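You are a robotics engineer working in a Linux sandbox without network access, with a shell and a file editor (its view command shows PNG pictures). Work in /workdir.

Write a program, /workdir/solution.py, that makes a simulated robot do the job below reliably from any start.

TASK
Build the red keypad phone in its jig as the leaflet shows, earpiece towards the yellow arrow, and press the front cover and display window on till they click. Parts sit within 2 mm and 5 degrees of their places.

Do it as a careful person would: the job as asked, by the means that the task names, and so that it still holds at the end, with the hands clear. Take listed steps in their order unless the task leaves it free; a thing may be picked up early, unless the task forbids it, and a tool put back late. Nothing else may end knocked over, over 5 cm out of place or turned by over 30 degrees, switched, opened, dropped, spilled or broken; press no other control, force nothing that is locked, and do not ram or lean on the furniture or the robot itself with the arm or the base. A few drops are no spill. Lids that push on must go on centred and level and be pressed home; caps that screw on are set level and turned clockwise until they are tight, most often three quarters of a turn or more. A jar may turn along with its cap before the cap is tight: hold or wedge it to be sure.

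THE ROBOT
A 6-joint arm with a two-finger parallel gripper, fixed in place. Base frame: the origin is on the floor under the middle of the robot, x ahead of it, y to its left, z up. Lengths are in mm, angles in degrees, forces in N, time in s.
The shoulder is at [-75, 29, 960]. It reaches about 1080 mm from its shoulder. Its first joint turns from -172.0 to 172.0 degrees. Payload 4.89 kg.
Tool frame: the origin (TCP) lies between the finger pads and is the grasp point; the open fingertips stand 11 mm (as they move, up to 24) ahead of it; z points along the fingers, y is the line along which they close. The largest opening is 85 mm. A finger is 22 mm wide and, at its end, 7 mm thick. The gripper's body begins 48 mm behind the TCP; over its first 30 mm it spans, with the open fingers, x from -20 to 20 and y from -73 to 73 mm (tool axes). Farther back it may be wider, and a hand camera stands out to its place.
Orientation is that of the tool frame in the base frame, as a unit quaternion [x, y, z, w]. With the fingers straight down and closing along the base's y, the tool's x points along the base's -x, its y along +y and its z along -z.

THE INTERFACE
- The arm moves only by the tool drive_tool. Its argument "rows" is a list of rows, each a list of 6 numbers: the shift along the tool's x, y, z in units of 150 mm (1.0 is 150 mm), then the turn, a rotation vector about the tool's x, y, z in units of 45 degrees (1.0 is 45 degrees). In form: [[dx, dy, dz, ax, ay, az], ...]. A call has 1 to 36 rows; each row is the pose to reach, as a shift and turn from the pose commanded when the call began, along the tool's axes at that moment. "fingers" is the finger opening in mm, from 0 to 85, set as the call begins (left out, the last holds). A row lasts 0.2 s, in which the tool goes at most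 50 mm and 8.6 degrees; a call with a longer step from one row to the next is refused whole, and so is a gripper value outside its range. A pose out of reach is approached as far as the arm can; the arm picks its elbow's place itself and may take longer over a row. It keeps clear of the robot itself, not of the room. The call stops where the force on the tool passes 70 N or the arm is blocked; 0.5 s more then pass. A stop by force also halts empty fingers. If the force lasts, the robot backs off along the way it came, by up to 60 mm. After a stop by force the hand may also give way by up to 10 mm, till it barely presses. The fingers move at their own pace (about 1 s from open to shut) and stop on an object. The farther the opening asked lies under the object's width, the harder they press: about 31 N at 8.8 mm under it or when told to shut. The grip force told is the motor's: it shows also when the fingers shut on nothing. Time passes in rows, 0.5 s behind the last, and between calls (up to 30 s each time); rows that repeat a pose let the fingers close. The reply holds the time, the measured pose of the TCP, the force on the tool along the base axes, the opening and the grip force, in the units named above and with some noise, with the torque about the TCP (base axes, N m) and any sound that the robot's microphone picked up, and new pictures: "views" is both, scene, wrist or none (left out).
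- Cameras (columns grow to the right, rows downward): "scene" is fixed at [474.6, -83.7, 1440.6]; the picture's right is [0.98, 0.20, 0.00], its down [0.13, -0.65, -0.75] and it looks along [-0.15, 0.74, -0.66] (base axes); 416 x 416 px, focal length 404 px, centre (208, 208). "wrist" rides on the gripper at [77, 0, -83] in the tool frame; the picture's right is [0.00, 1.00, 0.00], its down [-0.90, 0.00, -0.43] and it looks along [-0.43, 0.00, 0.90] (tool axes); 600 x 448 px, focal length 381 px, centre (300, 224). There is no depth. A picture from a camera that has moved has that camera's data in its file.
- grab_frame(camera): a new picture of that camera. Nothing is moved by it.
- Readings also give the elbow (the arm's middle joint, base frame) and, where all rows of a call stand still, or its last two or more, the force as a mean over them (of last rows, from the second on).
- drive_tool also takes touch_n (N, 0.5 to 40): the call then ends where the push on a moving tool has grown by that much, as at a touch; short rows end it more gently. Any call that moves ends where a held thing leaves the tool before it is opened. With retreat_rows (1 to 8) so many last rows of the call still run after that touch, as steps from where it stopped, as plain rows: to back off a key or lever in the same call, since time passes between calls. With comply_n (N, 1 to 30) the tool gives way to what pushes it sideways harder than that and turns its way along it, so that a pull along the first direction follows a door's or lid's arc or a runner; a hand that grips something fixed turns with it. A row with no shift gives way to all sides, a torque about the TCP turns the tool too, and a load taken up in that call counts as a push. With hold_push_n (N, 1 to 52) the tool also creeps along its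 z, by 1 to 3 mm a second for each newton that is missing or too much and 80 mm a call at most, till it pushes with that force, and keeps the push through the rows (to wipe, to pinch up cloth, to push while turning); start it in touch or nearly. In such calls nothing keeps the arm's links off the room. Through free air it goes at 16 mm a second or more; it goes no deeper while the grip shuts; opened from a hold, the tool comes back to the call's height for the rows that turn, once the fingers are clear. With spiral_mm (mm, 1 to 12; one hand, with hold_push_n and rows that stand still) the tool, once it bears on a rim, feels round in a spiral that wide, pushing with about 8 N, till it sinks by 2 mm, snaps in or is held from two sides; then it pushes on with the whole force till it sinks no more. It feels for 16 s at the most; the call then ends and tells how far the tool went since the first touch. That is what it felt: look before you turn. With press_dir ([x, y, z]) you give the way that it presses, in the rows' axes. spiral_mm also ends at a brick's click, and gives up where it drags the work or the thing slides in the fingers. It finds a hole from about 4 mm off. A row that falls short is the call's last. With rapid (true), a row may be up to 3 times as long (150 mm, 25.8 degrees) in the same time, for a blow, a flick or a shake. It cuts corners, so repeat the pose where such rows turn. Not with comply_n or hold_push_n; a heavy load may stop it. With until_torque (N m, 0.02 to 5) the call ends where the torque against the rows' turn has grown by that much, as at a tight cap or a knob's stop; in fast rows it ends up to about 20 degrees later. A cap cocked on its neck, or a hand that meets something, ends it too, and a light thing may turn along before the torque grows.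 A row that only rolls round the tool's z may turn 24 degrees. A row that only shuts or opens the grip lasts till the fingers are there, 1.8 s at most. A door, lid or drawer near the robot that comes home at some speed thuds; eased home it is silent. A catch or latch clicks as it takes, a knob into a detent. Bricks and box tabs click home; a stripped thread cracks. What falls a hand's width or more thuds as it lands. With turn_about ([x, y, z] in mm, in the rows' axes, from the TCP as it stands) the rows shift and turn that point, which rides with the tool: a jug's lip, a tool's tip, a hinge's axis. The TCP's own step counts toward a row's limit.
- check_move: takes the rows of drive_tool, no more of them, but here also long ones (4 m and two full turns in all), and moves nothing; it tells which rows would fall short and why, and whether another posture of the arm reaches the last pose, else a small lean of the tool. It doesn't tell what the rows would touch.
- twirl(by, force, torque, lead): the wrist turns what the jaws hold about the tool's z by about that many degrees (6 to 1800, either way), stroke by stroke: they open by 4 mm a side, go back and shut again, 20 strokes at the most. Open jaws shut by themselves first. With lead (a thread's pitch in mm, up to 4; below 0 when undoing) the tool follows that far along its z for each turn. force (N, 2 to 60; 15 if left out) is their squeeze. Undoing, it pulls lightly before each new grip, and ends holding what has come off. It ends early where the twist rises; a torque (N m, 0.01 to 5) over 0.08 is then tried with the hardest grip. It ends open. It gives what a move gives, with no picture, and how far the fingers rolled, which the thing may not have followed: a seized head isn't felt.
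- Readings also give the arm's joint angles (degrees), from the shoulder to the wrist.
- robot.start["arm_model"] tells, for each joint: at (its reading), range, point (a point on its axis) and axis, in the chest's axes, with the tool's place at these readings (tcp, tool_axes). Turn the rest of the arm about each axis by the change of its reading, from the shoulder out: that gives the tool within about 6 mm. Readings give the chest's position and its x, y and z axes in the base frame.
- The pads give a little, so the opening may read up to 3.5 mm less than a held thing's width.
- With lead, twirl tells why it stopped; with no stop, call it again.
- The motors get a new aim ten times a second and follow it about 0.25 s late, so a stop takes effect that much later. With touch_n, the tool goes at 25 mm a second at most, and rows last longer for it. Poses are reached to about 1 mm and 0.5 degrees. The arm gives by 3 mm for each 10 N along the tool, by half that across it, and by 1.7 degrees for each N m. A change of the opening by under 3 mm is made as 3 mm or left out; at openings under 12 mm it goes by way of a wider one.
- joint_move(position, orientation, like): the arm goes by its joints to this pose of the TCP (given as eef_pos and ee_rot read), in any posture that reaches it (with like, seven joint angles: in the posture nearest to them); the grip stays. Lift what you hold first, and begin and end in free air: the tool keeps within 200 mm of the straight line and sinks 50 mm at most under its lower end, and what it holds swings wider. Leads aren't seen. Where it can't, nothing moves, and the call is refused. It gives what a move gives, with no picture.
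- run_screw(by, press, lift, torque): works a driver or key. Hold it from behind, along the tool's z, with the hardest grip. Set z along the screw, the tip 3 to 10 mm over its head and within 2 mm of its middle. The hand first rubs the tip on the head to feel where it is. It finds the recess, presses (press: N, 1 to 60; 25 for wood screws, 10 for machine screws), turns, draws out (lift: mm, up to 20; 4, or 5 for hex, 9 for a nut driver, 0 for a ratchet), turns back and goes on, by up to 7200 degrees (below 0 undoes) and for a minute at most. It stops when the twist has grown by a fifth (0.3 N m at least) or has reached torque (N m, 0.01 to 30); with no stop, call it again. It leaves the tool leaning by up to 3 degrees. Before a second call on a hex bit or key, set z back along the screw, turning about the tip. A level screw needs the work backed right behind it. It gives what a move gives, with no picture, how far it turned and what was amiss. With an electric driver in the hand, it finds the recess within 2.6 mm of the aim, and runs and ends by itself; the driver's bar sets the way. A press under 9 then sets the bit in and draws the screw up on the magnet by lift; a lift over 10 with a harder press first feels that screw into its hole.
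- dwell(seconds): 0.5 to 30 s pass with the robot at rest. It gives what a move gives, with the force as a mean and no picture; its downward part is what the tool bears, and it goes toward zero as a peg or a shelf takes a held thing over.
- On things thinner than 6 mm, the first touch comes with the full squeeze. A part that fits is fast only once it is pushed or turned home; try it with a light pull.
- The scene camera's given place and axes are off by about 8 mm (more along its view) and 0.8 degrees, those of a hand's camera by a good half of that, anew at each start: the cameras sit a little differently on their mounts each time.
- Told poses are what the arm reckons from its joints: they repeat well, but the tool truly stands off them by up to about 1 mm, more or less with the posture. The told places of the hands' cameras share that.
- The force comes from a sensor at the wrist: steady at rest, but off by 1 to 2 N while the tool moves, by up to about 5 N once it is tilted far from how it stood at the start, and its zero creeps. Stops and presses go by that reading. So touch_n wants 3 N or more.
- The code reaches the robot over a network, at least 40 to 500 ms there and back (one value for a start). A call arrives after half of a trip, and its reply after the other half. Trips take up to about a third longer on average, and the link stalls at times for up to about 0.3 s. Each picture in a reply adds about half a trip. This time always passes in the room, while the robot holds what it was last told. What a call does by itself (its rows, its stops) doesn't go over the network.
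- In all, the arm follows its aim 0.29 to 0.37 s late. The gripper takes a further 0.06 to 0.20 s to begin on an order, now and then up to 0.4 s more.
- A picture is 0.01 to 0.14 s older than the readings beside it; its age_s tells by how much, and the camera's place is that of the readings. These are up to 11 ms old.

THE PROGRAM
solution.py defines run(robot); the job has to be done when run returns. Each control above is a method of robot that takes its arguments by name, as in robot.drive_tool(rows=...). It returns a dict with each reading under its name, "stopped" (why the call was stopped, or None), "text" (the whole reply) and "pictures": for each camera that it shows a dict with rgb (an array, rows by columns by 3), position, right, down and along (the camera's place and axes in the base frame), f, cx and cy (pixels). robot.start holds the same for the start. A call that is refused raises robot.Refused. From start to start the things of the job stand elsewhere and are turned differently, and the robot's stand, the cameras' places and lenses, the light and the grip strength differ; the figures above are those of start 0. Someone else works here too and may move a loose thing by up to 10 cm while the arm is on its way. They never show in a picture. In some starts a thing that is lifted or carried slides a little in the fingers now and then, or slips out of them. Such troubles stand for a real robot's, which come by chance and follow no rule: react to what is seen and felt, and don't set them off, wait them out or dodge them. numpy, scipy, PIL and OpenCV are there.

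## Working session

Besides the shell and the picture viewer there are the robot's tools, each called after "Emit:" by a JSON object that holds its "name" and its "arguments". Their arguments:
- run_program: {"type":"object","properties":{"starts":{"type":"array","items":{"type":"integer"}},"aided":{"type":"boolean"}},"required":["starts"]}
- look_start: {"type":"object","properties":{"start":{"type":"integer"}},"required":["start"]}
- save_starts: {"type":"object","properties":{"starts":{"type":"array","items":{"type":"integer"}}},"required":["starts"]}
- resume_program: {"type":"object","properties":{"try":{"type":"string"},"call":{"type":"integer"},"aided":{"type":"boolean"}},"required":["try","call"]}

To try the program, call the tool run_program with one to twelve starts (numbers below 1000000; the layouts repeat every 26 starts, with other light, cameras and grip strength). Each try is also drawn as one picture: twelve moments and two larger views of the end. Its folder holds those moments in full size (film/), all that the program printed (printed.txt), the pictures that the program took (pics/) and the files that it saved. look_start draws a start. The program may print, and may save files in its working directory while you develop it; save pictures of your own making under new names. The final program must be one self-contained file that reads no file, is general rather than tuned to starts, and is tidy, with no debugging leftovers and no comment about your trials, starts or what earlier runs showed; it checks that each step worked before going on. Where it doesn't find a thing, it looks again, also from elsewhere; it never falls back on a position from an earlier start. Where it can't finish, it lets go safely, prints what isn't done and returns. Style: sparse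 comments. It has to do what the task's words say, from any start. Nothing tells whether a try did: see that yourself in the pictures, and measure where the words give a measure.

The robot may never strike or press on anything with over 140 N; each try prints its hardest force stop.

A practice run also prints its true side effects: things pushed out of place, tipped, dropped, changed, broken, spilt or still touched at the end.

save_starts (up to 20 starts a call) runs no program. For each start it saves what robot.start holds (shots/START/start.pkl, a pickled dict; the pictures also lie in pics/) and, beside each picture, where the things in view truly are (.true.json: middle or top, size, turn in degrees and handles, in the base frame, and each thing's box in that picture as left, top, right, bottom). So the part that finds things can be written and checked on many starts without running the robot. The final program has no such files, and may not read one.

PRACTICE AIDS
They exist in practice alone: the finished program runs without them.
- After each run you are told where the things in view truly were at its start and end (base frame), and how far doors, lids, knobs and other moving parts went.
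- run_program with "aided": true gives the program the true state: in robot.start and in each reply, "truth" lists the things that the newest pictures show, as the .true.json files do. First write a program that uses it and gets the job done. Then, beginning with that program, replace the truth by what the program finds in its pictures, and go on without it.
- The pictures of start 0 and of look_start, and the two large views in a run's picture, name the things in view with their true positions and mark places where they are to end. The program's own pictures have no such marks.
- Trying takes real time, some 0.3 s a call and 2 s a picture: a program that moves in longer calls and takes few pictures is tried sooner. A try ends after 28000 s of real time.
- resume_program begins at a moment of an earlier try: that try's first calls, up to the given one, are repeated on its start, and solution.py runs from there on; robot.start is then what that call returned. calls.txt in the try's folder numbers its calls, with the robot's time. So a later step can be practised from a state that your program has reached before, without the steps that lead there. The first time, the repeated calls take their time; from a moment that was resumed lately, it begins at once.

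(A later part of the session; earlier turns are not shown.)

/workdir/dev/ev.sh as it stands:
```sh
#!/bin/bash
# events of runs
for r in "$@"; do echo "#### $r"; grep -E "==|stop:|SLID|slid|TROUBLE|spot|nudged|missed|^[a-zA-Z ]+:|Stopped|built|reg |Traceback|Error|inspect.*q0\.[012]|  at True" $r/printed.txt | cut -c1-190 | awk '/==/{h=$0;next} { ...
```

Emit:
{"name": "run_program", "arguments": {"starts": [4,8,14,19,22,25]}}

```text
start 4: the program ran to its end; ended at 854 s after 386 calls; force stops 0; side effects: none; picture: runs/017_start4/film.png
truly, at the start (base frame, mm): red back shell middle [142.0, 708.0, 746.0], turned -70.0 degrees; small white battery middle [336.0, 856.0, 755.0], turned -44.0 degrees; orange aerial block middle [284.0, 802.0, 755.0], turned -44.0 degrees; long green circuit board middle [360.0, 777.0, 754.0], turned -44.0 degrees; small display middle [565.0, 368.0, 754.0], turned -25.0 degrees; rubber key mat middle [600.0, 443.0, 756.0], turned -25.0 degrees; red front cover middle [510.0, 437.0, 749.0], turned -25.0 degrees; display window middle [673.0, 428.0, 754.0], turned -25.0 degrees
truly, at the end (base frame, mm): red back shell middle [502.0, 630.0, 758.0], turned -45.0 degrees; long green circuit board middle [501.0, 630.0, 762.0], turned -45.0 degrees; small display middle [518.0, 647.0, 764.0], turned -45.0 degrees; rubber key mat middle [485.0, 614.0, 766.0], turned -45.0 degrees; red front cover middle [502.0, 630.0, 764.0], turned -45.0 degrees; display window middle [518.0, 646.0, 769.0], turned -45.0 degrees; keypad phone leaflet middle [638.0, 807.0, 873.0], turned -49.0 degrees; left phone parts board middle [365.0, 772.0, 746.0], turned -44.0 degrees; right phone parts board middle [578.0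, 412.0, 746.0], turned -25.0 degrees; blue pump cap middle [247.0, 881.0, 753.0], turned -45.0 degrees; green swab tube middle [186.0, 853.0, 777.0], turned -45.0 degrees; white spray pump middle [208.0, 921.0, 758.0], turned -45.0 degrees
 0.78 [0.1, 0.6, 3.8] []
c343 p123   press 0.48 [-0.3, 0.0, 7.8] []
c344 p123   press 0.28 [-0.1, 0.3, 9.7] []
c345 p123   press 0.38 [0.3, 0.0, 13.7] []
c346 p123   press 0.08 [-1.6, -0.8, 16.9] []
c347 p123    SOUND ['heard: snap']
c347 p123   press -0.82 [-1.8, -1.9, 19.6] ['heard: snap']
c348 p123   press -0.92 [-4.5, -4.7, 23.5] []
c349 p123   stop: stopped in row 4: the held thing left the tool; the commanded pose is now the measured one [ 502.00  628.80  790.50 |  0.39 -0.34 -135.23] [0.5, 0.9, 0.0]
c350 p123 == display window
c350 p123   hits [(0.71, [264.0, -20.0, 0.0]), (0.6, [202.0, -65.0, -0.0]), (0.54, [151.0, -152.0, -0.0]), (0.44, [195.0, -70.0, -0.0]), (0.35, [142.0, -156.0, -0.0])]
c354 p125     twin 0.46 0.46 0.38
c354 p125   inspect [ 672.91  428.11  751.33 |  0.06  0.18  -24.69] s0.61 c0.87 v1.00 q0.46 [263.04 -19.96  -0.04]
c356 p126   before [ 0.29 -0.05  0.02  0.13  0.04 -0.23] s0.65 c0.92 v1.00
c358 p126   at False high -0.19
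c360 p127   gripped 40.00 17.40 [-0.31 -0.08 -0.27 -0.18 -0.16  0.2 ] s0.67 c0.96 v0.87
c363 p128     base [ 0.06  0.33 -0.03 -0.   -0.    0.14] s0.66 c0.67 v0.80
c363 p128   held [ 0.01  0.   -0.   -0.07  0.12 -0.11] s0.66 c0.83 v0.87 off [ 0.14 -0.09 11.02 -0.25  0.26  0.03]
c365 p129     base [-0.01  0.21  0.03 -0.01 -0.    0.05] s0.63 c0.71 v0.79
c365 p129   held [ 0.04  0.02  0.   -0.06  0.11 -0.12] s0.65 c0.90 v0.87 off [ 0.47 -0.13  5.28  0.01 -0.19 -0.48]
c367 p130     base [ 0.03 -0.06 -0.01 -0.01 -0.   -0.05] s0.65 c0.70 v0.74
c367 p130   held [ 0.03  0.01 -0.   -0.09  0.12 -0.11] s0.66 c0.87 v0.87 off [ 0.46 -0.1   4.23 -0.02 -0.18  0.04]
c368 p130   down [0.6, 0.9, 0.4]
c369 p131     base [ 0.04 -0.02 -0.   -0.01 -0.   -0.08] s0.64 c0.78 v0.74
c369 p131   held [ 0.06  0.02 -0.   -0.11  0.11 -0.14] s0.65 c0.86 v0.87 off [ 0.34 -0.1   2.06 -0.05 -0.18  0.13]
c375 p133     base [-0.28 -0.11 -0.01  0.   -0.    0.06] s0.69 c0.70 v0.82
c375 p133     twin 0.52 0.52 0.31
c375 p133   inspect [ 518.59  645.33  768.13 |  0.16  0.19  -44.77] s0.70 c0.74 v1.00 q0.52 [ 0.18 23.67 16.75]
c375 p133   CHECK [ 0.38 -0.16  1.68  0.2   0.19  0.32]
c377 p133   FEEL 1.41
c378 p133   press 1.21 [0.5, 0.3, 4.4] []
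c379 p133   press 0.91 [-0.1, -0.2, 8.2] []
c380 p133   press 0.71 [-1.1, -1.4, 11.9] []
c381 p133   press 0.51 [-1.5, -1.8, 14.0] []
c382 p133    SOUND ['heard: snap']
c382 p133   press -0.29 [0.6, -0.1, 16.2] ['heard: snap']
c383 p133   press -0.69 [-1.3, -0.8, 17.9] []
The phone is built.
c386 p133 cpu 207.29

start 8: the program ran to its end; ended at 742 s after 434 calls; force stops 0; side effects: none; picture: runs/017_start8/film.png
truly, at the start (base frame, mm): red back shell middle [370.0, 704.0, 750.0], turned 137.0 degrees; small white battery middle [322.0, 931.0, 755.0], turned -48.0 degrees; round loudspeaker middle [741.0, 501.0, 755.0], turned -48.0 degrees; blue shaker motor middle [704.0, 468.0, 755.0], turned -48.0 degrees; long green circuit board middle [341.0, 850.0, 754.0], turned -48.0 degrees; small display middle [666.0, 526.0, 754.0], turned -48.0 degrees; rubber key mat middle [728.0, 581.0, 756.0], turned -48.0 degrees; red front cover middle [619.0, 614.0, 749.0], turned -30.0 degrees; display window middle [789.0, 537.0, 754.0], turned -48.0 degrees
truly, at the end (base frame, mm): red back shell middle [537.0, 736.0, 758.0], turned -45.0 degrees; long green circuit board middle [539.0, 736.0, 765.0], turned -44.0 degrees; small display middle [556.0, 753.0, 765.0], turned -44.0 degrees; silver earpiece middle [578.0, 773.0, 765.0], turned -44.0 degrees; rubber key mat middle [728.0, 581.0, 756.0], turned -48.0 degrees; red front cover middle [619.0, 614.0, 749.0], turned -30.0 degrees; display window middle [789.0, 537.0, 754.0], turned -48.0 degrees; keypad phone leaflet middle [767.0, 809.0, 873.0], turned -42.0 degrees; right phone parts board middle [695.0, 561.0, 746.0], turned -48.0 degrees; left phone parts board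 middle [346.0, 845.0, 746.0], turned -48.0 degrees
-2.24  0.13]
earpiece: the arm fell short of a pose
c395 p132   TROUBLE [ 580.10  771.60  808.60 |  0.31  2.24 -134.72]
c401 p134     base [ 0.66  1.24  0.04 -0.    0.    0.78] s0.39 c0.58 v0.59
c401 p134     twin 0.45 0.45 0.18
c401 p134   inspect [ 578.49  772.17  762.09 |  4.54 -0.10  -45.22] s0.60 c0.90 v1.00 q0.45 [ 1.73 54.88 10.85]
c401 p134   CHECK [-0.26  1.78  1.14  4.61 -0.05 -0.03]
c402 p134   resync [  2.71   0.09 -12.07  -0.53  -2.32   0.12]
c403 p134   resync [ 3.48 -0.69 -9.97 -0.47 -2.18  0.12]
c404 p134   resync [ 4.19 -0.13 -8.77 -0.24 -1.83  0.12]
earpiece: the arm fell short of a pose
c404 p134   TROUBLE [ 578.30  771.80  808.00 |  0.24  1.83 -135.34]
c410 p136     base [0.63 1.25 0.06 0.   0.   0.73] s0.40 c0.60 v0.58
c410 p136     twin 0.46 0.46 0.24
c410 p136   inspect [ 578.81  772.47  761.92 | -8.06 -0.12  135.57] s0.61 c0.92 v1.00 q0.46 [ 1.74 55.32 10.69]
c410 p136   CHECK [-0.25  2.21  0.98  8.12  0.23  0.74]
c411 p136   resync [  2.44  -0.48 -11.57  -0.47  -2.43  -0.08]
c412 p136   resync [  3.64  -0.4  -10.47  -0.51  -2.33  -0.08]
c413 p136   resync [ 3.5  -0.26 -9.67 -0.47 -2.43 -0.08]
earpiece: the arm fell short of a pose
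c413 p136   TROUBLE [ 579.20  772.50  808.90 |  0.47  2.43 -134.36]
c419 p138     base [ 0.56  1.25  0.05 -0.    0.    0.68] s0.39 c0.58 v0.57
c419 p138     twin 0.43 0.43 0.21
c419 p138   inspect [ 578.41  772.10  762.06 | -2.94 -0.04  134.92] s0.57 c0.94 v1.00 q0.43 [ 1.72 54.78 10.83]
c419 p138   CHECK [-0.27  1.67  1.11  3.01  0.1   0.11]
c420 p138   resync [  3.17  -0.91 -11.57  -0.61  -2.11   0.11]
c421 p138   resync [  3.38  -0.7  -10.47  -0.61  -2.11   0.11]
c422 p138   resync [ 3.95 -0.42 -8.87 -0.19 -1.94  0.11]
earpiece: the arm fell short of a pose
c422 p138   TROUBLE [ 578.60  771.70  808.10 |  0.19  1.94 -135.19]
c428 p140     base [ 0.62  1.22  0.06 -0.    0.    0.76] s0.38 c0.58 v0.59
c428 p140     twin 0.42 0.43 0.16
c428 p140   inspect [ 578.55  772.25  761.94 |  5.57 -0.36  -44.67] s0.58 c0.86 v1.00 q0.43 [ 1.72 54.98 10.7 ]
c428 p140   CHECK [-0.27  1.87  0.99  5.64 -0.28  0.53]
c429 p140   resync [  2.67  -0.5  -12.17  -0.62  -2.37   0.15]
c430 p140   resync [  3.31  -1.42 -10.37  -0.2   -2.19   0.05]
c431 p140   resync [ 3.31 -1.56 -8.57 -0.44 -1.92  0.05]
earpiece: the arm fell short of a pose
c431 p140   TROUBLE [ 580.00  771.50  807.80 |  0.44  1.92 -134.72]
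Stopped: the earpiece could not be fitted. Not fitted: earpiece, key mat, front cover, display window.
c434 p140 cpu 156.32

start 14: the program ran to its end; ended at 401 s after 167 calls; force stops 0; side effects: none; picture: runs/017_start14/film.png
truly, at the start (base frame, mm): red back shell middle [111.0, 741.0, 746.0], turned -137.0 degrees; small white battery middle [301.0, 954.0, 755.0], turned -43.0 degrees; round loudspeaker middle [661.0, 510.0, 755.0], turned -27.0 degrees; blue shaker motor middle [638.0, 466.0, 755.0], turned -27.0 degrees; long green circuit board middle [327.0, 874.0, 754.0], turned -43.0 degrees; small display middle [582.0, 506.0, 754.0], turned -27.0 degrees; rubber key mat middle [620.0, 580.0, 756.0], turned -27.0 degrees; red front cover middle [530.0, 578.0, 749.0], turned -27.0 degrees; display window middle [693.0, 561.0, 754.0], turned -27.0 degrees
truly, at the end (base frame, mm): red back shell middle [467.0, 736.0, 758.0], turned -45.0 degrees; small white battery middle [457.0, 726.0, 757.0], turned -45.0 degrees; round loudspeaker middle [661.0, 510.0, 755.0], turned -27.0 degrees; orange aerial block middle [258.0, 908.0, 750.0], turned -45.0 degrees; blue shaker motor middle [638.0, 466.0, 755.0], turned -27.0 degrees; long green circuit board middle [327.0, 874.0, 754.0], turned -43.0 degrees; small display middle [582.0, 506.0, 754.0], turned -27.0 degrees; silver earpiece middle [226.0, 873.0, 754.0], turned -43.0 degrees; rubber key mat middle [620.0, 580.0, 756.0], turned -27.0 degrees; red front cover middle [530.0, 578.0, 749.0], turned -27.0 degrees; display window middle [693.0, 561.0, 754.0], turned -27.0 degrees; left phone parts board middle [332.0, 870.0, 746.0], turned -43.0 degrees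; blue pump cap middle [212.0, 987.0, 753.0], turned -45.0 degrees; green swab tube middle [151.0, 960.0, 777.0], turned -45.0 degrees; white spray pump middle [173.0, 1027.0, 758.0], turned -45.0 degrees; short dust brush middle [107.0, 996.0, 782.0], turned -45.0 degrees
.06  0.06  0.31 -0.11 -0.12  0.43] s0.70 c0.77 v0.85
c108 p42     base [-0.04 -0.2  -0.07 -0.    0.    0.03] s0.60 c0.66 v0.56
c108 p42   held [ 0.15 -0.03  0.01 -0.08  0.01 -0.09] s0.71 c0.61 v0.85 off [-0.14 -0.07 11.79 -0.22  0.25 -0.49]
c110 p43     base [ 0.02 -0.   -0.07 -0.   -0.01  0.01] s0.62 c0.67 v0.60
c110 p43   held [ 0.01 -0.04  0.02  0.01  0.52 -0.05] s0.71 c0.69 v0.85 off [0.19 0.62 5.26 0.28 0.5  0.04]
c112 p44     base [-0.05  0.01 -0.05  0.   -0.01  0.01] s0.64 c0.67 v0.60
c112 p44   held [ 0.01 -0.03  0.02  0.    0.53 -0.05] s0.71 c0.65 v0.85 off [-0.2  -0.29  5.22  0.02  0.09  0.05]
c113 p44   down [-0.1, 0.3, 1.5]
c114 p45     base [ 0.11  0.05 -0.03  0.   -0.01  0.03] s0.62 c0.59 v0.57
c114 p45   held [-0.08 -0.04  0.01  0.02  0.41  0.02] s0.75 c0.78 v0.85 off [-0.29 -0.31  1.   -0.03 -0.01  0.11]
c120 p47     base [ 0.01  0.1  -0.05 -0.01  0.   -0.06] s0.58 c0.64 v0.97
c120 p47     twin 0.52 0.52 0.09
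c120 p47   inspect [ 456.86  726.29  754.38 |  0.41  1.19  -44.96] s0.69 c0.85 v1.00 q0.52 [ -0.19 -13.5    2.24]
c120 p47   CHECK [ 0.03 -0.13  0.49  0.42  1.21  0.35]
c122 p47   FEEL -0.07
c123 p47 == aerial block
c123 p47   hits [(0.46, [-269.0, -38.0, -0.0]), (0.27, [-276.0, -38.0, -0.0]), (0.27, [-261.0, -38.0, -0.0])]
c127 p49     twin 0.48 0.48 0.11
c127 p49   inspect [ 249.52  899.42  751.59 |  0.44 -0.34  136.73] s0.67 c0.72 v1.00 q0.48 [-269.19  -38.03   -0.72]
c129 p50   before [ 0.12 -0.3   0.   -0.01 -0.01  0.46] s0.61 c0.64 v1.00
c131 p50   at False high 0.07
c133 p51   gripped 11.00 18.20 [ 0.2  -0.05  0.83 -0.05 -0.07  0.12] s0.51 c0.15 v0.76
c134 p51   stop: stopped in row 4: the held thing left the tool; the commanded pose is now the measured one [ 250.70  898.00  787.60 | -0.21  4.15  -43.06] [-0.1, 0.6, 0.4]
aerial block: it slipped out of the fingers
c134 p51   TROUBLE [ 250.70  898.00  787.60 | -0.21  4.15  -43.06]
c140 p53     twin 0.06 0.04 0.10
c140 p53   inspect [ 257.72  905.87  748.84 | -7.50  0.47  136.30] s0.23 c0.43 v1.00 q0.10 [-267.96  -27.68   -3.47]
c142 p54   hits []
c148 p57   hits []
c162 p64   hits [(0.22, [-277.0, -25.0, -12.0]), (0.22, [-273.0, -35.0, -0.0])]
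c166 p66     twin 0.10 0.10 0.14
c166 p66   inspect [ 252.71  908.19  752.13 | 11.50  7.79  131.61] s0.28 c0.49 v1.00 q0.14 [-273.15  -29.59   -0.19]
Stopped: the aerial block could not be fitted. Not fitted: aerial block, loudspeaker, shaker motor, circuit board, display, earpiece, key mat, front cover, display window.
c167 p66 cpu 122.32

start 19: the program ran to its end; ended at 854 s after 370 calls; force stops 0; side effects: none; picture: runs/017_start19/film.png
truly, at the start (base frame, mm): red back shell middle [66.0, 694.0, 746.0], turned 52.0 degrees; small white battery middle [248.0, 937.0, 755.0], turned -43.0 degrees; round loudspeaker middle [550.0, 442.0, 755.0], turned -73.0 degrees; orange aerial block middle [197.0, 882.0, 755.0], turned -43.0 degrees; blue shaker motor middle [502.0, 427.0, 755.0], turned -73.0 degrees; long green circuit board middle [275.0, 858.0, 754.0], turned -43.0 degrees; small display middle [492.0, 494.0, 754.0], turned -73.0 degrees; silver earpiece middle [174.0, 856.0, 754.0], turned -43.0 degrees; rubber key mat middle [571.0, 519.0, 756.0], turned -73.0 degrees; red front cover middle [506.0, 582.0, 749.0], turned -73.0 degrees; display window middle [609.0, 455.0, 754.0], turned -73.0 degrees; green swab tube middle [115.0, 924.0, 777.0], turned -45.0 degrees
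truly, at the end (base frame, mm): red back shell middle [431.0, 700.0, 758.0], turned -45.0 degrees; small display middle [448.0, 717.0, 764.0], turned -45.0 degrees; rubber key mat middle [414.0, 684.0, 766.0], turned -45.0 degrees; red front cover middle [431.0, 700.0, 764.0], turned -45.0 degrees; display window middle [448.0, 717.0, 769.0], turned -45.0 degrees; keypad phone leaflet middle [592.0, 868.0, 873.0], turned -51.0 degrees; left phone parts board middle [280.0, 853.0, 746.0], turned -43.0 degrees; right phone parts board middle [532.0, 515.0, 746.0], turned -73.0 degrees; blue pump cap middle [177.0, 952.0, 753.0], turned -45.0 degrees; green swab tube middle [115.0, 924.0, 777.0], turned -45.0 degrees; white spray pump middle [137.0, 991.0, 758.0], turned -45.0 degrees
0] s0.67 c0.73 v1.00 q0.49 [-0.39  0.36  9.09]
c324 p118   CHECK [-0.54  0.53  1.12  0.    0.14  0.18]
c326 p118   FEEL 1.42
c327 p118   press 1.22 [-0.4, 0.0, 3.9] []
c328 p118   press 1.02 [-0.9, -0.5, 7.7] []
c329 p118   press 0.42 [-1.8, -2.1, 11.5] []
c330 p118   press 0.32 [-2.7, -2.6, 13.3] []
c331 p118   press 0.12 [-1.3, -1.7, 17.1] []
c332 p118    SOUND ['heard: snap']
c332 p118   press -0.78 [-3.4, -4.1, 19.6] ['heard: snap']
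c333 p118   press -0.58 [-4.0, -4.8, 23.6] []
c334 p118   stop: stopped in row 4: the held thing left the tool; the commanded pose is now the measured one [ 431.10  701.10  791.00 | -0.15  0.06 -135.23] [-0.2, 0.4, 0.1]
c335 p118 == display window
c335 p118   hits [(0.7, [299.0, -47.0, 0.0]), (0.49, [189.0, -105.0, 0.0]), (0.45, [225.0, -35.0, 0.0]), (0.42, [185.0, -103.0, 0.0]), (0.35, [126.0, -52.0, 0.0])]
c339 p120     twin 0.38 0.38 0.33
c339 p120   inspect [ 608.59  455.11  751.77 | -0.55  1.43  -72.80] s0.52 c0.72 v1.00 q0.38 [298.8  -46.69   0.28]
c341 p121   before [ 0.49  0.04  0.01  0.05  0.05 -0.15] s0.59 c0.89 v1.00
c343 p121   at False high -0.84
c345 p122   gripped 40.00 20.90 [ 0.55 -0.01 -0.42  0.07  0.03  0.2 ] s0.65 c0.87 v0.86
c348 p123     base [-0.03 -0.36 -0.04 -0.   -0.    0.04] s0.66 c0.65 v0.78
c348 p123   held [ 0.01 -0.01 -0.    0.11 -0.15 -0.04] s0.62 c0.82 v0.86 off [-0.05 -0.07 11.05 -0.01 -0.13 -0.29]
c350 p124     base [ 0.02 -0.1   0.03  0.01  0.   -0.04] s0.64 c0.65 v0.75
c350 p124   held [ 0.02 -0.01  0.01  0.14 -0.1   0.  ] s0.62 c0.79 v0.86 off [-0.07 -0.09  4.76  0.03 -0.08  0.3 ]
c351 p124   down [0.1, 0.3, 1.0]
c352 p125     base [-0.06 -0.06 -0.01  0.01 -0.    0.08] s0.60 c0.73 v0.70
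c352 p125   held [-0.02 -0.01  0.    0.1  -0.1   0.06] s0.61 c0.86 v0.86 off [-0.04 -0.03  2.37  0.01 -0.1   0.28]
c358 p127     base [ 0.07  0.08  0.08  0.01 -0.   -0.06] s0.68 c0.71 v0.80
c358 p127     twin 0.43 0.43 0.30
c358 p127   inspect [ 447.39  716.84  768.48 | -0.98  0.16  -45.02] s0.61 c0.70 v1.00 q0.43 [-0.55 23.21 16.76]
c358 p127   CHECK [-0.18 -0.22  1.76 -1.    0.16  0.27]
c360 p127   FEEL 1.74
c361 p127   press 1.54 [-0.2, 0.3, 3.6] []
c362 p127   press 1.34 [-0.5, -0.3, 7.8] []
c363 p127   press 0.84 [0.2, -0.1, 10.9] []
c364 p127   press 0.74 [0.1, -0.5, 12.8] []
c365 p127   press 0.44 [-0.3, -1.6, 16.4] []
c366 p127    SOUND ['heard: snap']
c366 p127   press -0.26 [-1.1, -2.4, 19.0] ['heard: snap']
c367 p127   press -0.36 [-1.9, -3.1, 22.5] []
The phone is built.
c370 p127 cpu 204.98

start 22: the program ran to its end; ended at 802 s after 383 calls; force stops 0; side effects: none; picture: runs/017_start22/film.png
truly, at the start (base frame, mm): red back shell middle [212.0, 618.0, 746.0], turned 129.0 degrees; small white battery middle [111.0, 937.0, 755.0], turned -38.0 degrees; round loudspeaker middle [513.0, 493.0, 755.0], turned -44.0 degrees; orange aerial block middle [65.0, 878.0, 755.0], turned -38.0 degrees; blue shaker motor middle [479.0, 458.0, 755.0], turned -44.0 degrees; long green circuit board middle [144.0, 861.0, 754.0], turned -38.0 degrees; small display middle [437.0, 512.0, 754.0], turned -44.0 degrees; rubber key mat middle [495.0, 572.0, 756.0], turned -44.0 degrees; red front cover middle [404.0, 629.0, 749.0], turned 130.0 degrees; display window middle [559.0, 533.0, 754.0], turned -44.0 degrees
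truly, at the end (base frame, mm): red back shell middle [325.0, 735.0, 758.0], turned -45.0 degrees; long green circuit board middle [326.0, 735.0, 762.0], turned -45.0 degrees; small display middle [342.0, 751.0, 764.0], turned -45.0 degrees; rubber key mat middle [309.0, 718.0, 766.0], turned -45.0 degrees; red front cover middle [325.0, 735.0, 764.0], turned -45.0 degrees; display window middle [342.0, 752.0, 769.0], turned -45.0 degrees; keypad phone leaflet middle [433.0, 942.0, 873.0], turned -40.0 degrees; left phone parts board middle [150.0, 857.0, 746.0], turned -38.0 degrees; right phone parts board middle [463.0, 549.0, 746.0], turned -44.0 degrees; blue pump cap middle [71.0, 987.0, 753.0], turned -45.0 degrees; green swab tube middle [9.0, 960.0, 777.0], turned -45.0 degrees; white spray pump middle [31.0, 1027.0, 758.0], turned -45.0 degrees
D ['heard: snap']
c343 p118   press -0.55 [-1.0, -4.4, 17.6] ['heard: snap']
c344 p118   press -0.55 [-1.1, -4.7, 19.3] []
c345 p118   stop: stopped in row 4: the held thing left the tool; the commanded pose is now the measured one [ 326.10  736.20  792.00 | -0.04  0.11 -135.59] [-0.6, -0.5, 0.4]
c346 p118 == display window
c346 p118   hits [(0.67, [308.0, 22.0, -0.0]), (0.47, [235.0, -3.0, -0.0]), (0.39, [240.0, -81.0, -0.0]), (0.27, [-293.0, -19.0, 0.0]), (0.25, [-295.0, 1.0, 0.0])]
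c350 p120     twin 0.36 0.36 0.28
c350 p120   inspect [ 558.94  532.51  752.03 | -0.30 -0.01  135.81] s0.48 c0.77 v1.00 q0.36 [308.24  21.85  -0.  ]
c352 p121   before [ 0.08  0.06  0.    0.07 -0.01 -0.17] s0.52 c0.98 v1.00
c354 p121   at False high -0.00
c356 p122   gripped 40.00 17.60 [ 0.05 -0.15  0.24 -0.2  -0.22  0.2 ] s0.54 c0.93 v0.87
c359 p123     base [ 0.84 -0.85  0.01  0.01  0.    0.3 ] s0.59 c0.58 v0.63
c359 p123   held [-0.01 -0.05 -0.01 -0.03  0.12 -0.07] s0.62 c0.82 v0.87 off [-0.62  0.07 11.32  0.07  0.1  -0.3 ]
c361 p124     base [-0.03  0.01  0.03  0.01 -0.    0.01] s0.58 c0.64 v0.59
c361 p124   held [ 0.04 -0.04 -0.02 -0.01  0.13 -0.05] s0.61 c0.80 v0.86 off [ 0.23 -0.55  4.59  0.08  0.08  0.21]
c363 p125     base [-0.01 -0.02  0.06  0.01 -0.    0.04] s0.55 c0.64 v0.63
c363 p125   held [ 0.07 -0.04 -0.02 -0.1   0.15 -0.02] s0.62 c0.86 v0.86 off [ 0.12  0.54  4.55 -0.01  0.11  0.15]
c364 p125   down [-0.2, -0.5, 1.0]
c365 p126     base [ 0.05  0.02 -0.02  0.   -0.   -0.08] s0.58 c0.71 v0.54
c365 p126   held [ 0.02 -0.03 -0.01 -0.01  0.13 -0.  ] s0.59 c0.86 v0.86 off [-0.08  0.5   1.66  0.09  0.13  0.28]
c371 p128     base [-0.08  0.11  0.01 -0.    0.    0.01] s0.61 c0.70 v0.65
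c371 p128     twin 0.45 0.45 0.31
c371 p128   inspect [ 342.81  751.27  768.52 |  0.13  0.18  -44.90] s0.60 c0.77 v1.00 q0.45 [ 0.74 23.67 16.68]
c371 p128   CHECK [0.15 0.12 1.69 0.11 0.18 0.33]
c373 p128   FEEL 1.73
c374 p128   press 1.53 [-0.8, 0.2, 4.5] []
c375 p128   press 1.33 [-1.3, -0.9, 8.3] []
c376 p128   press 1.03 [-2.0, -1.7, 12.3] []
c377 p128   press 0.93 [-1.7, -0.7, 13.5] []
c378 p128   press 0.63 [-2.3, -1.7, 17.6] []
c379 p128    SOUND ['heard: snap']
c379 p128   press -0.27 [-3.4, -3.8, 20.5] ['heard: snap']
c380 p128   press -1.97 [-1.7, -4.0, 21.9] []
c381 p128   stop: stopped in row 4: the held thing left the tool; the commanded pose is now the measured one [ 342.70  751.10  794.60 | -0.24  0.27 -134.87] [-0.2, -0.1, 0.0]
The phone is built.
c383 p128 cpu 192.38

start 25: the program ran to its end; ended at 823 s after 407 calls; force stops 0; side effects: none; picture: runs/017_start25/film.png
truly, at the start (base frame, mm): red back shell middle [375.0, 572.0, 746.0], turned 128.0 degrees; small white battery middle [300.0, 861.0, 755.0], turned -61.0 degrees; round loudspeaker middle [631.0, 423.0, 755.0], turned -69.0 degrees; orange aerial block middle [234.0, 825.0, 755.0], turned -61.0 degrees; long green circuit board middle [300.0, 777.0, 754.0], turned -61.0 degrees; small display middle [569.0, 472.0, 754.0], turned -69.0 degrees; silver earpiece middle [204.0, 808.0, 754.0], turned -61.0 degrees; rubber key mat middle [646.0, 502.0, 756.0], turned -69.0 degrees; red front cover middle [551.0, 600.0, 748.0], turned 114.0 degrees; display window middle [688.0, 440.0, 754.0], turned -69.0 degrees
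truly, at the end (base frame, mm): red back shell middle [502.0, 701.0, 758.0], turned -45.0 degrees; small display middle [519.0, 717.0, 764.0], turned -45.0 degrees; rubber key mat middle [486.0, 684.0, 766.0], turned -45.0 degrees; red front cover middle [502.0, 701.0, 764.0], turned -45.0 degrees; display window middle [519.0, 717.0, 769.0], turned -45.0 degrees; keypad phone leaflet middle [722.0, 798.0, 873.0], turned -45.0 degrees; left phone parts board middle [303.0, 772.0, 746.0], turned -61.0 degrees; right phone parts board middle [608.0, 495.0, 746.0], turned -69.0 degrees; blue pump cap middle [247.0, 952.0, 753.0], turned -45.0 degrees; green swab tube middle [186.0, 924.0, 777.0], turned -45.0 degrees; white spray pump middle [208.0, 991.0, 758.0], turned -45.0 degrees
59] s0.65 c0.75 v1.00 q0.49 [-0.36  0.95  9.08]
c361 p125   CHECK [-0.07  0.24  1.41 -0.12 -0.05 -0.38]
c363 p125   FEEL 1.65
c364 p125   press 1.45 [-0.2, -0.4, 3.8] []
c365 p125   press 1.15 [-0.6, -0.9, 7.5] []
c366 p125   press 0.95 [-1.6, -2.1, 11.1] []
c367 p125   press 0.75 [-1.9, -2.6, 13.2] []
c368 p125   press 0.95 [-2.4, -2.9, 17.6] []
c369 p125    SOUND ['heard: snap']
c369 p125   press 0.05 [-2.9, -2.6, 18.8] ['heard: snap']
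c370 p125   press -0.05 [-4.1, -5.0, 22.3] []
c371 p125   stop: stopped in row 4: the held thing left the tool; the commanded pose is now the measured one [ 503.20  700.70  791.20 |  0.11  0.04 -135.59] [0.6, 0.6, -0.6]
c372 p125 == display window
c372 p125   hits [(0.79, [316.0, -51.0, 0.0]), (0.52, [210.0, -117.0, 0.0]), (0.45, [243.0, -41.0, 0.0]), (0.33, [209.0, -116.0, 0.0]), (0.28, [-259.0, -39.0, -0.0])]
c376 p127     twin 0.33 0.33 0.29
c376 p127   inspect [ 688.98  439.16  751.71 |  0.09  1.03  -68.79] s0.45 c0.82 v1.00 q0.33 [315.99 -51.17   0.24]
c378 p128   before [ 0.25  0.18  0.    0.05  0.04 -0.12] s0.56 c0.90 v1.00
c380 p128   at False high -0.34
c382 p129   gripped 40.00 20.20 [ 0.08 -0.14 -0.03 -0.2  -0.49  0.27] s0.58 c0.92 v0.87
c385 p130     base [-0.05 -0.64  0.03  0.01  0.    0.02] s0.60 c0.60 v0.68
c385 p130   held [ 0.03  0.01  0.    0.21  0.1  -0.06] s0.60 c0.81 v0.87 off [ 0.05  0.04 12.11  0.47  0.24 -0.28]
c387 p131     base [-0.04  0.05  0.07  0.01  0.    0.1 ] s0.56 c0.66 v0.61
c387 p131   held [ 0.06 -0.01  0.01  0.2   0.07 -0.14] s0.57 c0.84 v0.86 off [ 0.35 -0.05  4.94 -0.01  0.03  0.05]
c388 p131   down [1.1, 0.0, 1.4]
c389 p132     base [ 0.01 -0.01  0.01  0.01  0.   -0.03] s0.54 c0.72 v0.61
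c389 p132   held [ 0.05  0.01  0.    0.21  0.07 -0.1 ] s0.57 c0.85 v0.86 off [0.27 0.1  2.34 0.   0.05 0.14]
c395 p134     base [ 0.02 -0.02  0.07  0.01  0.    0.04] s0.57 c0.73 v0.70
c395 p134     twin 0.45 0.45 0.31
c395 p134   inspect [ 519.48  716.19  768.57 | -0.41 -0.36  134.84] s0.60 c0.83 v1.00 q0.45 [-0.09 23.52 16.78]
c395 p134   CHECK [ 0.26 -0.31  1.93  0.38  0.35  0.3 ]
c397 p134   FEEL 1.93
c398 p134   press 1.63 [-0.3, -0.4, 4.2] []
c399 p134   press 1.43 [-0.8, -1.0, 7.6] []
c400 p134   press 1.33 [-0.5, -0.2, 10.7] []
c401 p134   press 1.23 [-1.8, -1.9, 13.0] []
c402 p134   press 0.93 [-1.9, -1.2, 16.3] []
c403 p134    SOUND ['heard: snap']
c403 p134   press 0.03 [-2.7, -3.3, 19.2] ['heard: snap']
c404 p134   press -0.07 [-3.6, -3.9, 22.9] []
The phone is built.
c407 p134 cpu 207.97
```

```bash
cd /workdir && dev/ev.sh runs/017_start4 runs/017_start19 runs/017_start22 runs/017_start25 | grep -v "stop: stopped in row . *: the held" | cut -c1-150;  sed -n '/== battery/,/c380/p' runs/017_start8/printed.txt | grep -v "twin\|before\|  at F" | cut -c1-150 | awk 'NR<150'
```

```text
#### runs/017_start4
c198 p71 == display
c210 p75   stop: stopped in row 14: the held thing left the tool; the commanded pose is now the measured on [ 519.00  644.70  796.00 | -0.19  0.17 -13
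display: it slipped out of the fingers
c210 p75   TROUBLE [ 519.00  644.70  796.00 | -0.19  0.17 -135.44]
c310 p111 == front cover
c350 p123 == display window
The phone is built.
#### runs/017_start19
c21 p9 == back shell
c31 p14   inspect [ 505.64  581.88  746.36 | -0.17  0.27  -72.82] s0.27 c0.45 v0.99 q0.12 [136.3  -30.51  -5.24]
c37 p17   inspect [ 505.81  581.94  746.16 | -0.13 -0.04  -72.80] s0.30 c0.46 v0.99 q0.14 [136.38 -30.34  -5.44]
c47 p22   inspect [ 505.84  581.85  745.98 | -0.18 -0.02  -72.76] s0.29 c0.47 v0.99 q0.14 [136.46 -30.39  -5.61]
c74 p31 == battery
c80 p34   spot [   0. -140.  -12.    0.    0.    0.] 0.01
c88 p36   stop: stopped in row 11: the held thing left the tool; the commanded pose is now the measured on [ 322.40  667.50  795.20 | -0.31 17.67  -44
battery: it slipped out of the fingers
c88 p36   TROUBLE [ 322.40  667.50  795.20 | -0.31 17.67  -44.67]
c301 p109 == front cover
c335 p118 == display window
The phone is built.
#### runs/017_start22
c60 p23 == battery
c66 p26   spot [   0. -140.  -12.    0.    0.    0.] 0.01
c289 p102 == front cover
c295 p105   spot [   0. -140.  -12.    0.    0.   90.] 0.01
c346 p118 == display window
The phone is built.
#### runs/017_start25
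c111 p41 == loudspeaker
c125 p45   stop: stopped in row 13: the held thing left the tool; the commanded pose is now the measured on [ 522.10  715.70  797.40 | -0.12  0.30  13
loudspeaker: it slipped out of the fingers
c125 p45   TROUBLE [ 522.10  715.70  797.40 | -0.12  0.30  134.82]
c131 p47   inspect [ 495.03  692.51  753.87 | -2.41  1.97   -0.06] s0.26 c0.31 v1.00 q0.08 [ -0.48 -10.52   2.12]
c190 p67 == circuit board
c202 p71   stop: stopped in row 10: the held thing left the tool; the commanded pose is now the measured on [ 492.30  704.20  792.50 |  0.04 -0.11 -13
circuit board: it slipped out of the fingers
c202 p71   TROUBLE [ 492.30  704.20  792.50 |  0.04 -0.11 -136.06]
c209 p73   inspect [ 462.50  734.22  750.56 | -1.92 -16.40  -43.56] s0.39 c0.44 v0.78 q0.17 [-53.    -4.25  -1.24]
c215 p76     reg [-0.03 -0.25  0.07 -0.01 -0.01  0.04] 0.55
c217 p77   spot [   0. -165.  -12.    0.   -0.   90.] 0.02
c221 p78   at True high 2.77
circuit board: something is in the way of the fingers
c221 p78   TROUBLE [ 422.30  700.50  773.50 | -17.06 -0.69 -134.39]
c229 p81   spot [   0. -165.  -12.    0.   -0.   90.] 0.02
c233 p82   at True high 3.06
circuit board: something is in the way of the fingers
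c233 p82   TROUBLE [ 421.30  700.80  773.60 | -16.61 -0.89 -134.31]
circuit board: it slipped out of the fingers
c249 p86   TROUBLE [ 504.00  701.00  794.90 |  0.60 -0.25 -135.33]
c336 p116 == front cover
c372 p125 == display window
The phone is built.
c73 p26 == battery
c73 p26   hits [(0.81, [-290.0, -14.0, 0.0]), (0.5, [-216.0, -79.0, 0.0]), (0.43, [239.0, -63.0, -0.0]), (0.35, [-152.0, -129.0, 0.0])]
c77 p28   inspect [ 323.22  930.21  750.79 |  0.42  0.15  -48.14] s0.75 c0.85 v1.00 q0.57 [-290.46  -14.15   -0.11]
c79 p29   spot [   0. -140.  -12.    0.    0.    0.] 0.01
c86 p31   gripped 52.10 17.20 [ 0.37  0.04 -0.4  -0.06 -0.2   0.05] s0.70 c0.83 v0.93
c95 p33   inspect [ 439.57  635.42  738.26 | -0.25  0.57  -45.30] s0.66 c0.88 v1.00 q0.50 [   0.36 -140.07  -12.81]
c101 p35   gripped 52.10 21.30 [-0.44  0.08 -0.02  0.02 -0.16  0.03] s0.70 c0.65 v0.85
c104 p36     base [ 0.01 -0.1  -0.05 -0.    0.    0.  ] s0.64 c0.69 v0.54
c104 p36   held [ 0.08 -0.01  0.01  0.01  0.11 -0.04] s0.74 c0.57 v0.85 off [-0.01  0.29 12.06  0.22  0.06  0.02]
c106 p37     base [ 0.04  0.03 -0.04 -0.   -0.01 -0.  ] s0.64 c0.63 v0.58
c106 p37   held [-0.03 -0.02  0.02  0.05  0.52 -0.04] s0.73 c0.56 v0.85 off [-0.05  0.16  4.77 -0.43  0.24  0.02]
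c107 p37   down [-0.7, -0.5, 1.5]
c108 p38     base [-0.04  0.03 -0.05 -0.   -0.01  0.05] s0.65 c0.58 v0.56
c108 p38   held [-0.07 -0.01  0.01  0.04  0.47 -0.04] s0.75 c0.61 v0.85 off [-0.06  0.09  1.42 -0.38  0.19 -0.03]
c114 p40     base [-0.    0.28 -0.06 -0.01 -0.   -0.09] s0.63 c0.68 v0.96
c114 p40   inspect [ 528.82  724.43  753.33 |  0.79 -0.27  -45.09] s0.72 c0.84 v1.00 q0.54 [  0.42 -14.01   2.15]
c114 p40   CHECK [ 0.5   0.05  0.33  0.81 -0.25  0.02]
c116 p40   FEEL -0.07
c117 p40 == aerial block
c117 p40   hits [(0.44, [-294.0, -89.0, 0.0]), (0.29, [-288.0, -90.0, 0.0]), (0.27, [-300.0, -89.0, 0.0])]
c121 p42   inspect [ 267.56  879.99  750.59 |  0.86 -0.17  132.02] s0.69 c0.74 v1.00 q0.51 [-294.24  -89.03   -0.24]
c127 p44   gripped 11.20 18.10 [-0.16 -0.01 -0.02  0.   -0.09  0.01] s0.57 c0.23 v0.76
c130 p45     base [-0.06 -0.18 -0.    0.    0.    0.04] s0.63 c0.69 v0.59
c130 p45   held [-0.02 -0.    0.01  0.    0.21  0.  ] s0.58 c0.22 v0.76 off [ 0.11  0.49 12.46  0.06  0.12 -0.17]
c132 p46     base [ 0.03 -0.07 -0.    0.    0.   -0.  ] s0.61 c0.67 v0.51
c132 p46   held [-0.01  0.    0.01  0.    0.25 -0.01] s0.57 c0.25 v0.76 off [ 0.09  0.64  6.56  0.06  0.15 -0.18]
c134 p47     base [ 0.   -0.01 -0.   -0.    0.   -0.01] s0.61 c0.66 v0.50
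c134 p47   held [-0.03  0.    0.01  0.    0.24  0.01] s0.58 c0.28 v0.76 off [-0.15 -0.16  5.78  0.03  0.17  0.34]
c135 p47   down [-0.3, -0.7, 2.2]
c136 p48     base [-0.01  0.04 -0.01  0.   -0.    0.07] s0.63 c0.70 v0.48
c136 p48   held [-0.02 -0.    0.01  0.    0.23 -0.  ] s0.58 c0.27 v0.76 off [-0.12 -0.22  3.57  0.    0.14  0.24]
c142 p50     base [-0.05 -0.05  0.01  0.   -0.   -0.05] s0.60 c0.67 v0.92
c142 p50   inspect [ 505.59  695.11  753.12 |  1.84 -0.66  -43.75] s0.74 c0.64 v1.00 q0.47 [  4.77 -51.15   1.97]
c142 p50   CHECK [-0.08  0.17  0.14  1.86 -0.62  1.31]
c144 p50   FEEL 0.13
c145 p50 == loudspeaker
c145 p50   hits [(0.91, [309.0, -21.0, -0.0]), (0.48, [247.0, 14.0, -0.0]), (0.39, [247.0, 32.0, -0.0]), (0.29, [-295.0, -126.0, 0.0])]
c150 p52   inspect [ 741.82  500.13  751.24 | -0.47  0.02   -0.00] s0.77 c0.90 v1.00 q0.58 [309.64 -21.7   -0.21]
c156 p54   gripped 19.60 17.20 [-0.05  0.   -0.18  0.01 -0.3   0.  ] s0.68 c0.66 v1.00
c159 p55     base [ 0.01 -0.15  0.02 -0.   -0.   -0.08] s0.66 c0.70 v0.53
c159 p55   held [ 0.05  0.03  0.01 -0.03 -0.25 -0.  ] s0.66 c0.59 v1.00 off [ 0.51  0.88 11.22 -0.06 -0.51 -0.03]
c161 p56     base [ 0.08 -0.04 -0.    0.   -0.   -0.01] s0.64 c0.56 v0.52
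c161 p56   held [ 0.04  0.03  0.01 -0.02 -0.27 -0.  ] s0.60 c0.48 v1.00 off [-0.01  0.2   6.01  0.17 -0.08 -0.01]
c162 p56   down [-0.1, -0.3, 1.3]
c163 p57     base [-0.06 -0.02 -0.    0.   -0.   -0.02] s0.64 c0.65 v0.51
c163 p57   held [ 0.02  0.03  0.01 -0.02 -0.26  0.  ] s0.61 c0.57 v1.00 off [-0.12  0.12  3.34  0.18 -0.08 -0.01]
c169 p59     base [ 0.04 -0.02  0.08 -0.   -0.    0.13] s0.62 c0.66 v0.82
c169 p59   inspect [ 552.23  761.47  753.25 |  0.02 -0.23  -45.05] s0.83 c0.96 v1.00 q0.62 [-9.25 28.73  2.05]
c169 p59   CHECK [-0.16  0.28  0.2   0.04 -0.2  -0.02]
c171 p59   FEEL -0.03
c172 p59 == shaker motor
c172 p59   hits [(0.49, [307.0, -71.0, -0.0]), (0.3, [244.0, 16.0, -0.0]), (0.29, [245.0, 25.0, -0.0]), (0.28, [-299.0, -15.0, 0.0]), (0.27, [-238.0, 
c176 p61   inspect [ 704.70  466.95  750.97 |  1.48 -2.09  -47.99] s0.70 c0.78 v1.00 q0.52 [306.91 -71.41  -0.45]
c182 p63   gripped 16.00 21.20 [-0.04  0.01  0.47 -0.01 -0.13  0.03] s0.55 c0.35 v0.75
c185 p64     base [-0.08  0.1  -0.02 -0.   -0.   -0.05] s0.64 c0.65 v0.76
c185 p64   held [-0.03  0.02 -0.   -0.   -0.03 -0.03] s0.52 c0.17 v0.75 off [ 0.06 -0.28 12.01 -0.09  0.01 -0.27]
c187 p65     base [ 0.05 -0.01 -0.01  0.   -0.    0.04] s0.64 c0.72 v0.77
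c187 p65   held [ 0.1   0.02  0.    0.01 -0.2  -0.05] s0.58 c0.30 v0.75 off [ 0.67  0.66  6.45 -0.07 -0.16  0.2 ]
c189 p66     base [-0.02  0.01 -0.   -0.   -0.    0.03] s0.63 c0.59 v0.75
c189 p66   held [ 0.06  0.02  0.   -0.   -0.17 -0.03] s0.59 c0.22 v0.75 off [ 0.14 -0.32  6.38 -0.1  -0.14  0.21]
c190 p66   down [-0.2, -0.5, 1.5]
c191 p67     base [ 0.04  0.05  0.01 -0.   -0.   -0.01] s0.63 c0.55 v0.74
c191 p67   held [ 0.05  0.02  0.    0.   -0.12 -0.03] s0.62 c0.18 v0.75 off [ 0.07 -0.31  0.1  -0.07 -0.08  0.23]
c197 p69     base [-0.   -0.04  0.03  0.   -0.01 -0.01] s0.60 c0.58 v0.81
c197 p69   inspect [ 568.10  744.76  753.09 | -0.33 -1.14  -44.74] s0.76 c0.72 v1.00 q0.55 [13.79 28.16  1.86]
c197 p69   CHECK [-0.1  -0.41  0.01 -0.31 -1.1   0.3 ]
c199 p69   FEEL -0.26
c200 p69 == circuit board
c200 p69   hits [(0.63, [-219.0, -56.0, 0.0]), (0.34, [-221.0, -102.0, 0.0]), (0.27, [-293.0, -37.0, 0.0])]
c204 p71   inspect [ 342.98  849.39  750.98 |  0.12 -0.18  -47.82] s0.66 c0.67 v0.84 q0.44 [-219.3   -57.27    0.05]
c210 p73   gripped 48.10 20.40 [ 0.34 -0.05 -0.46 -0.2  -0.08  0.  ] s0.70 c0.60 v0.87
c213 p74     base [-0.11  0.25  0.01 -0.    0.    0.11] s0.58 c0.47 v0.14
c213 p74   held [ 0.01 -0.02  0.02 -0.05  0.08 -0.01] s0.70 c0.53 v0.87 off [ 0.37  0.05 14.37 -0.13  0.03  0.04]
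c215 p75     base [ 0.04  0.16  0.    0.    0.   -0.08] s0.54 c0.64 v0.24
c215 p75   held [ 0.01  0.    0.01 -0.01  0.06 -0.  ] s0.69 c0.53 v0.87 off [ 0.37 -0.12  6.76 -0.1   0.01  0.07]
c216 p75   down [0.5, -0.5, 1.5]
c217 p76     base [-0.11  0.08  0.03  0.    0.    0.11] s0.61 c0.68 v0.28
c217 p76   held [-0.01 -0.01  0.03  0.03  0.13  0.02] s0.68 c0.53 v0.87 off [ 0.46 -0.16  2.3  -0.05  0.11  0.01]
c223 p78     base [ 0.01  0.1  -0.02 -0.01 -0.   -0.05] s0.65 c0.76 v0.47
c223 p78   inspect [ 538.10  734.53  759.49 |  0.12 -0.40  -44.98] s0.67 c0.62 v0.84 q0.41 [-0.16 -0.3   8.31]
c223 p78   CHECK [-0.   -0.21  0.41  0.15 -0.36  0.09]
c225 p78   FEEL -0.17
c226 p78 == display
c226 p78   hits [(0.8, [240.0, -57.0, -0.0]), (0.48, [319.0, 41.0, -0.0]), (0.44, [244.0, 22.0, -0.0]), (0.37, [149.0, -54.0, -0.0]), (0.35, [-298.0, 
c230 p80   inspect [ 666.88  524.71  751.08 |  0.12  0.12  -48.47] s0.69 c0.66 v1.00 q0.46 [239.31 -57.38  -0.29]
c236 p82   gripped 38.00 16.60 [-0.   -0.01 -0.18  0.01 -0.11 -0.07] s0.72 c0.57 v0.85
c239 p83     base [-0.01 -0.12  0.08 -0.   -0.    0.08] s0.61 c0.57 v0.73
c239 p83   held [ 0.02  0.    0.02 -0.07  0.    0.01] s0.67 c0.74 v0.85 off [ 0.15  0.35 12.65  0.04  0.16 -0.1 ]
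c241 p84     base [ 0.01  0.06  0.05 -0.01 -0.   -0.05] s0.62 c0.60 v0.76
c241 p84   held [ 0.01  0.01  0.02 -0.06 -0.01  0.  ] s0.68 c0.74 v0.85 off [ 0.12  0.13  4.56  0.04  0.14 -0.06]
c242 p84   down [0.3, -1.0, 1.9]
c243 p85     base [-0.5  -0.16  0.07 -0.01 -0.    0.05] s0.63 c0.67 v0.76
c243 p85   held [ 0.02  0.    0.02 -0.05  0.    0.  ] s0.69 c0.76 v0.85 off [ 0.79  0.19  2.03  0.07  0.18 -0.12]
c249 p87     base [-0.39  0.12  0.06 -0.   -0.01 -0.04] s0.66 c0.68 v0.84
c249 p87   inspect [ 554.10  751.60  760.79 | -0.01 -0.03  -44.97] s0.76 c0.60 v1.00 q0.45 [-0.94 23.09  9.59]
c249 p87   CHECK [ 0.15 -0.03 -0.05  0.01 -0.03 -0.04]
c251 p87   FEEL -0.82
c252 p87 == earpiece
c252 p87   hits [(0.78, [-296.0, -124.0, 0.0]), (0.59, [257.0, 5.0, -0.0]), (0.52, [254.0, 33.0, -0.0]), (0.49, [-294.0, 11.0, 0.0]), (0.47, [-300.0, 
c256 p89   inspect [ 242.03  856.30  750.70 | -2.01 -1.18  -48.60] s0.70 c0.96 v1.00 q0.52 [-295.51 -123.83   -0.1 ]
c262 p91   gripped 16.00 17.50 [ 0.48 -0.07 -0.27 -0.02  0.1   0.05] s0.66 c0.95 v0.91
c264 p91   resync [ 2.81 -0.84 -0.12  0.16 -1.57  0.08]
c265 p91   resync [ 3.3  -0.06  0.08 -0.12 -1.19  0.08]
c266 p91   resync [ 3.23 -0.13 -0.02 -0.12 -1.19  0.08]
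c267 p92     base [ 0.12  0.09  0.02 -0.   -0.   -0.07] s0.69 c0.69 v0.63
c267 p92   held [ 0.02 -0.   -0.    0.05 -0.    0.03] s0.62 c0.85 v0.91 off [-0.01 -3.04 12.48  1.28  0.03  0.01]
c269 p93     base [-0.03 -0.06  0.02 -0.   -0.    0.  ] s0.69 c0.69 v0.63
c269 p93   held [ 0.03  0.21 -0.    0.02  0.03 -0.08] s0.60 c0.85 v0.91 off [ 0.96 -3.88  8.78  0.87  0.29 -0.11]
c271 p94     base [ 0.03  0.04  0.03 -0.   -0.    0.03] s0.68 c0.74 v0.62
c271 p94   held [ 0.03 -0.07  0.    0.03  0.    0.02] s0.69 c0.82 v0.91 off [ 0.96 -4.16  6.86  0.83  0.25 -0.02]
c273 p95     base [-0.03 -0.06  0.03 -0.   -0.   -0.03] s0.68 c0.72 v0.62
c273 p95   held [ 0.03 -0.08  0.    0.03  0.    0.01] s0.67 c0.80 v0.91 off [ 0.98 -4.16  6.99  0.83  0.25 -0.02]
c275 p96     base [ 0.02  0.07  0.02 -0.   -0.    0.03] s0.68 c0.67 v0.62
c275 p96   held [ 0.03 -0.01 -0.    0.04  0.01 -0.02] s0.71 c0.78 v0.91 off [ 1.   -4.15  5.85  0.82  0.26 -0.06]
c277 p97     base [ 0.01 -0.01  0.02 -0.   -0.    0.01] s0.68 c0.69 v0.62
c277 p97   held [ 0.03 -0.01 -0.    0.04  0.01 -0.02] s0.71 c0.80 v0.91 off [ 1.   -4.15  5.9   0.82  0.26 -0.06]
c279 p97   resync [27.69 -5.95 -4.42 -1.56 -4.92  0.27]
c279 p97   down [0.2, -0.9, 1.9]
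c280 p98     base [ 0.02 -0.24 -0.01 -0.   -0.   -0.03] s0.69 c0.72 v0.60
c280 p98   held [ 0.03  0.12 -0.    0.12  0.02 -0.05] s0.66 c0.84 v0.91 off [ 0.59 -4.69  3.62  0.85  0.26 -0.09]
c282 p99     base [-0.03  0.57  0.01 -0.   -0.    0.01] s0.68 c0.66 v0.61
c282 p99   held [ 0.02  0.02 -0.    0.06  0.   -0.  ] s0.72 c0.89 v0.91 off [ 0.1  -4.31  5.27  2.62  0.51 -0.05]
c284 p100     base [ 0.03  0.02  0.01  0.   -0.    0.03] s0.67 c0.65 v0.58
c284 p100   held [ 0.03 -0.06  0.    0.04 -0.    0.02] s0.66 c0.80 v0.91 off [ 0.77 -3.02  5.06  1.23  0.03 -0.01]
c286 p101     base [ 0.03  0.04  0.   -0.   -0.    0.02] s0.67 c0.68 v0.58
c286 p101   held [ 0.03  0.01 -0.    0.04  0.01 -0.02] s0.69 c0.84 v0.91 off [ 0.71 -2.87  5.13  1.26  0.06 -0.06]
c288 p102     base [-0.02  0.01  0.01 -0.   -0.   -0.02] s0.67 c0.67 v0.58
c288 p102   held [ 0.04 -0.   -0.    0.04  0.    0.01] s0.67 c0.81 v0.91 off [ 0.72 -2.88  5.11  1.26  0.04 -0.03]
c290 p103     base [-0.01 -0.04 -0.   -0.   -0.    0.01] s0.68 c0.69 v0.62
c290 p103   held [ 0.03  0.06 -0.    0.09  0.01 -0.  ] s0.71 c0.83 v0.91 off [ 1.14 -4.25  5.26  0.95  0.28 -0.06]
c292 p104     base [-0.   -0.08 -0.   -0.   -0.   -0.02] s0.69 c0.70 v0.62
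c292 p104   held [ 0.03  0.08 -0.    0.09  0.01 -0.01] s0.70 c0.84 v0.91 off [ 1.15 -4.3   5.19  0.95  0.28 -0.06]
c294 p104   resync [23.78 -5.13  2.37 -0.92 -6.45  0.3 ]
c294 p104   down [0.2, -1.0, 1.7]
c295 p105     base [ 0.09 -0.3  -0.02 -0.   -0.   -0.03] s0.68 c0.67 v0.59
c295 p105   held [ 0.03  0.1   0.    0.11  0.02 -0.04] s0.69 c0.86 v0.91 off [ 0.53 -3.94  3.61  0.93  0.27 -0.08]
c297 p106     base [ 0.01  0.9   0.01 -0.   -0.    0.12] s0.69 c0.64 v0.62
c297 p106   held [ 0.02  0.05 -0.    0.06  0.01 -0.01] s0.68 c0.91 v0.91 off [ 0.62 -4.54  5.7   2.71  0.53  0.37]
c299 p107     base [-0.    0.04  0.   -0.   -0.   -0.01] s0.68 c0.65 v0.57
c299 p107   held [ 0.03  0.16  0.    0.05  0.03 -0.08] s0.67 c0.85 v0.91 off [ 0.55 -2.33  5.14  1.55  0.53 -0.2 ]
c301 p108     base [-0.01 -0.01  0.02  0.   -0.   -0.03] s0.66 c0.65 v0.60
c301 p108   held [ 0.04 -0.1  -0.   -0.03 -0.01  0.06] s0.58 c0.78 v0.91 off [ 0.32 -3.32  5.61  1.26  0.04 -0.05]
c303 p109     base [-0.   -0.02  0.01 -0.   -0.   -0.  ] s0.67 c0.65 v0.59
c303 p109   held [ 0.04  0.28  0.   -0.    0.03 -0.08] s0.61 c0.83 v0.91 off [ 0.36 -2.9   5.61  1.29  0.09 -0.19]
c305 p110     base [ 0.02 -0.01  0.02  0.   -0.    0.03] s0.68 c0.67 v0.62
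c305 p110   held [ 0.03  0.09 -0.    0.08  0.01 -0.01] s0.70 c0.83 v0.91 off [ 0.71 -4.22  4.91  1.02  0.3  -0.13]
c307 p111     base [ 0.01  0.02  0.01 -0.   -0.    0.02] s0.67 c0.67 v0.62
c307 p111   held [ 0.03  0.07 -0.    0.07  0.01 -0.  ] s0.71 c0.84 v0.91 off [ 0.68 -4.18  5.16  1.03  0.31 -0.14]
c309 p111   resync [24.29 -3.9   2.64 -1.34 -6.91  0.49]
```

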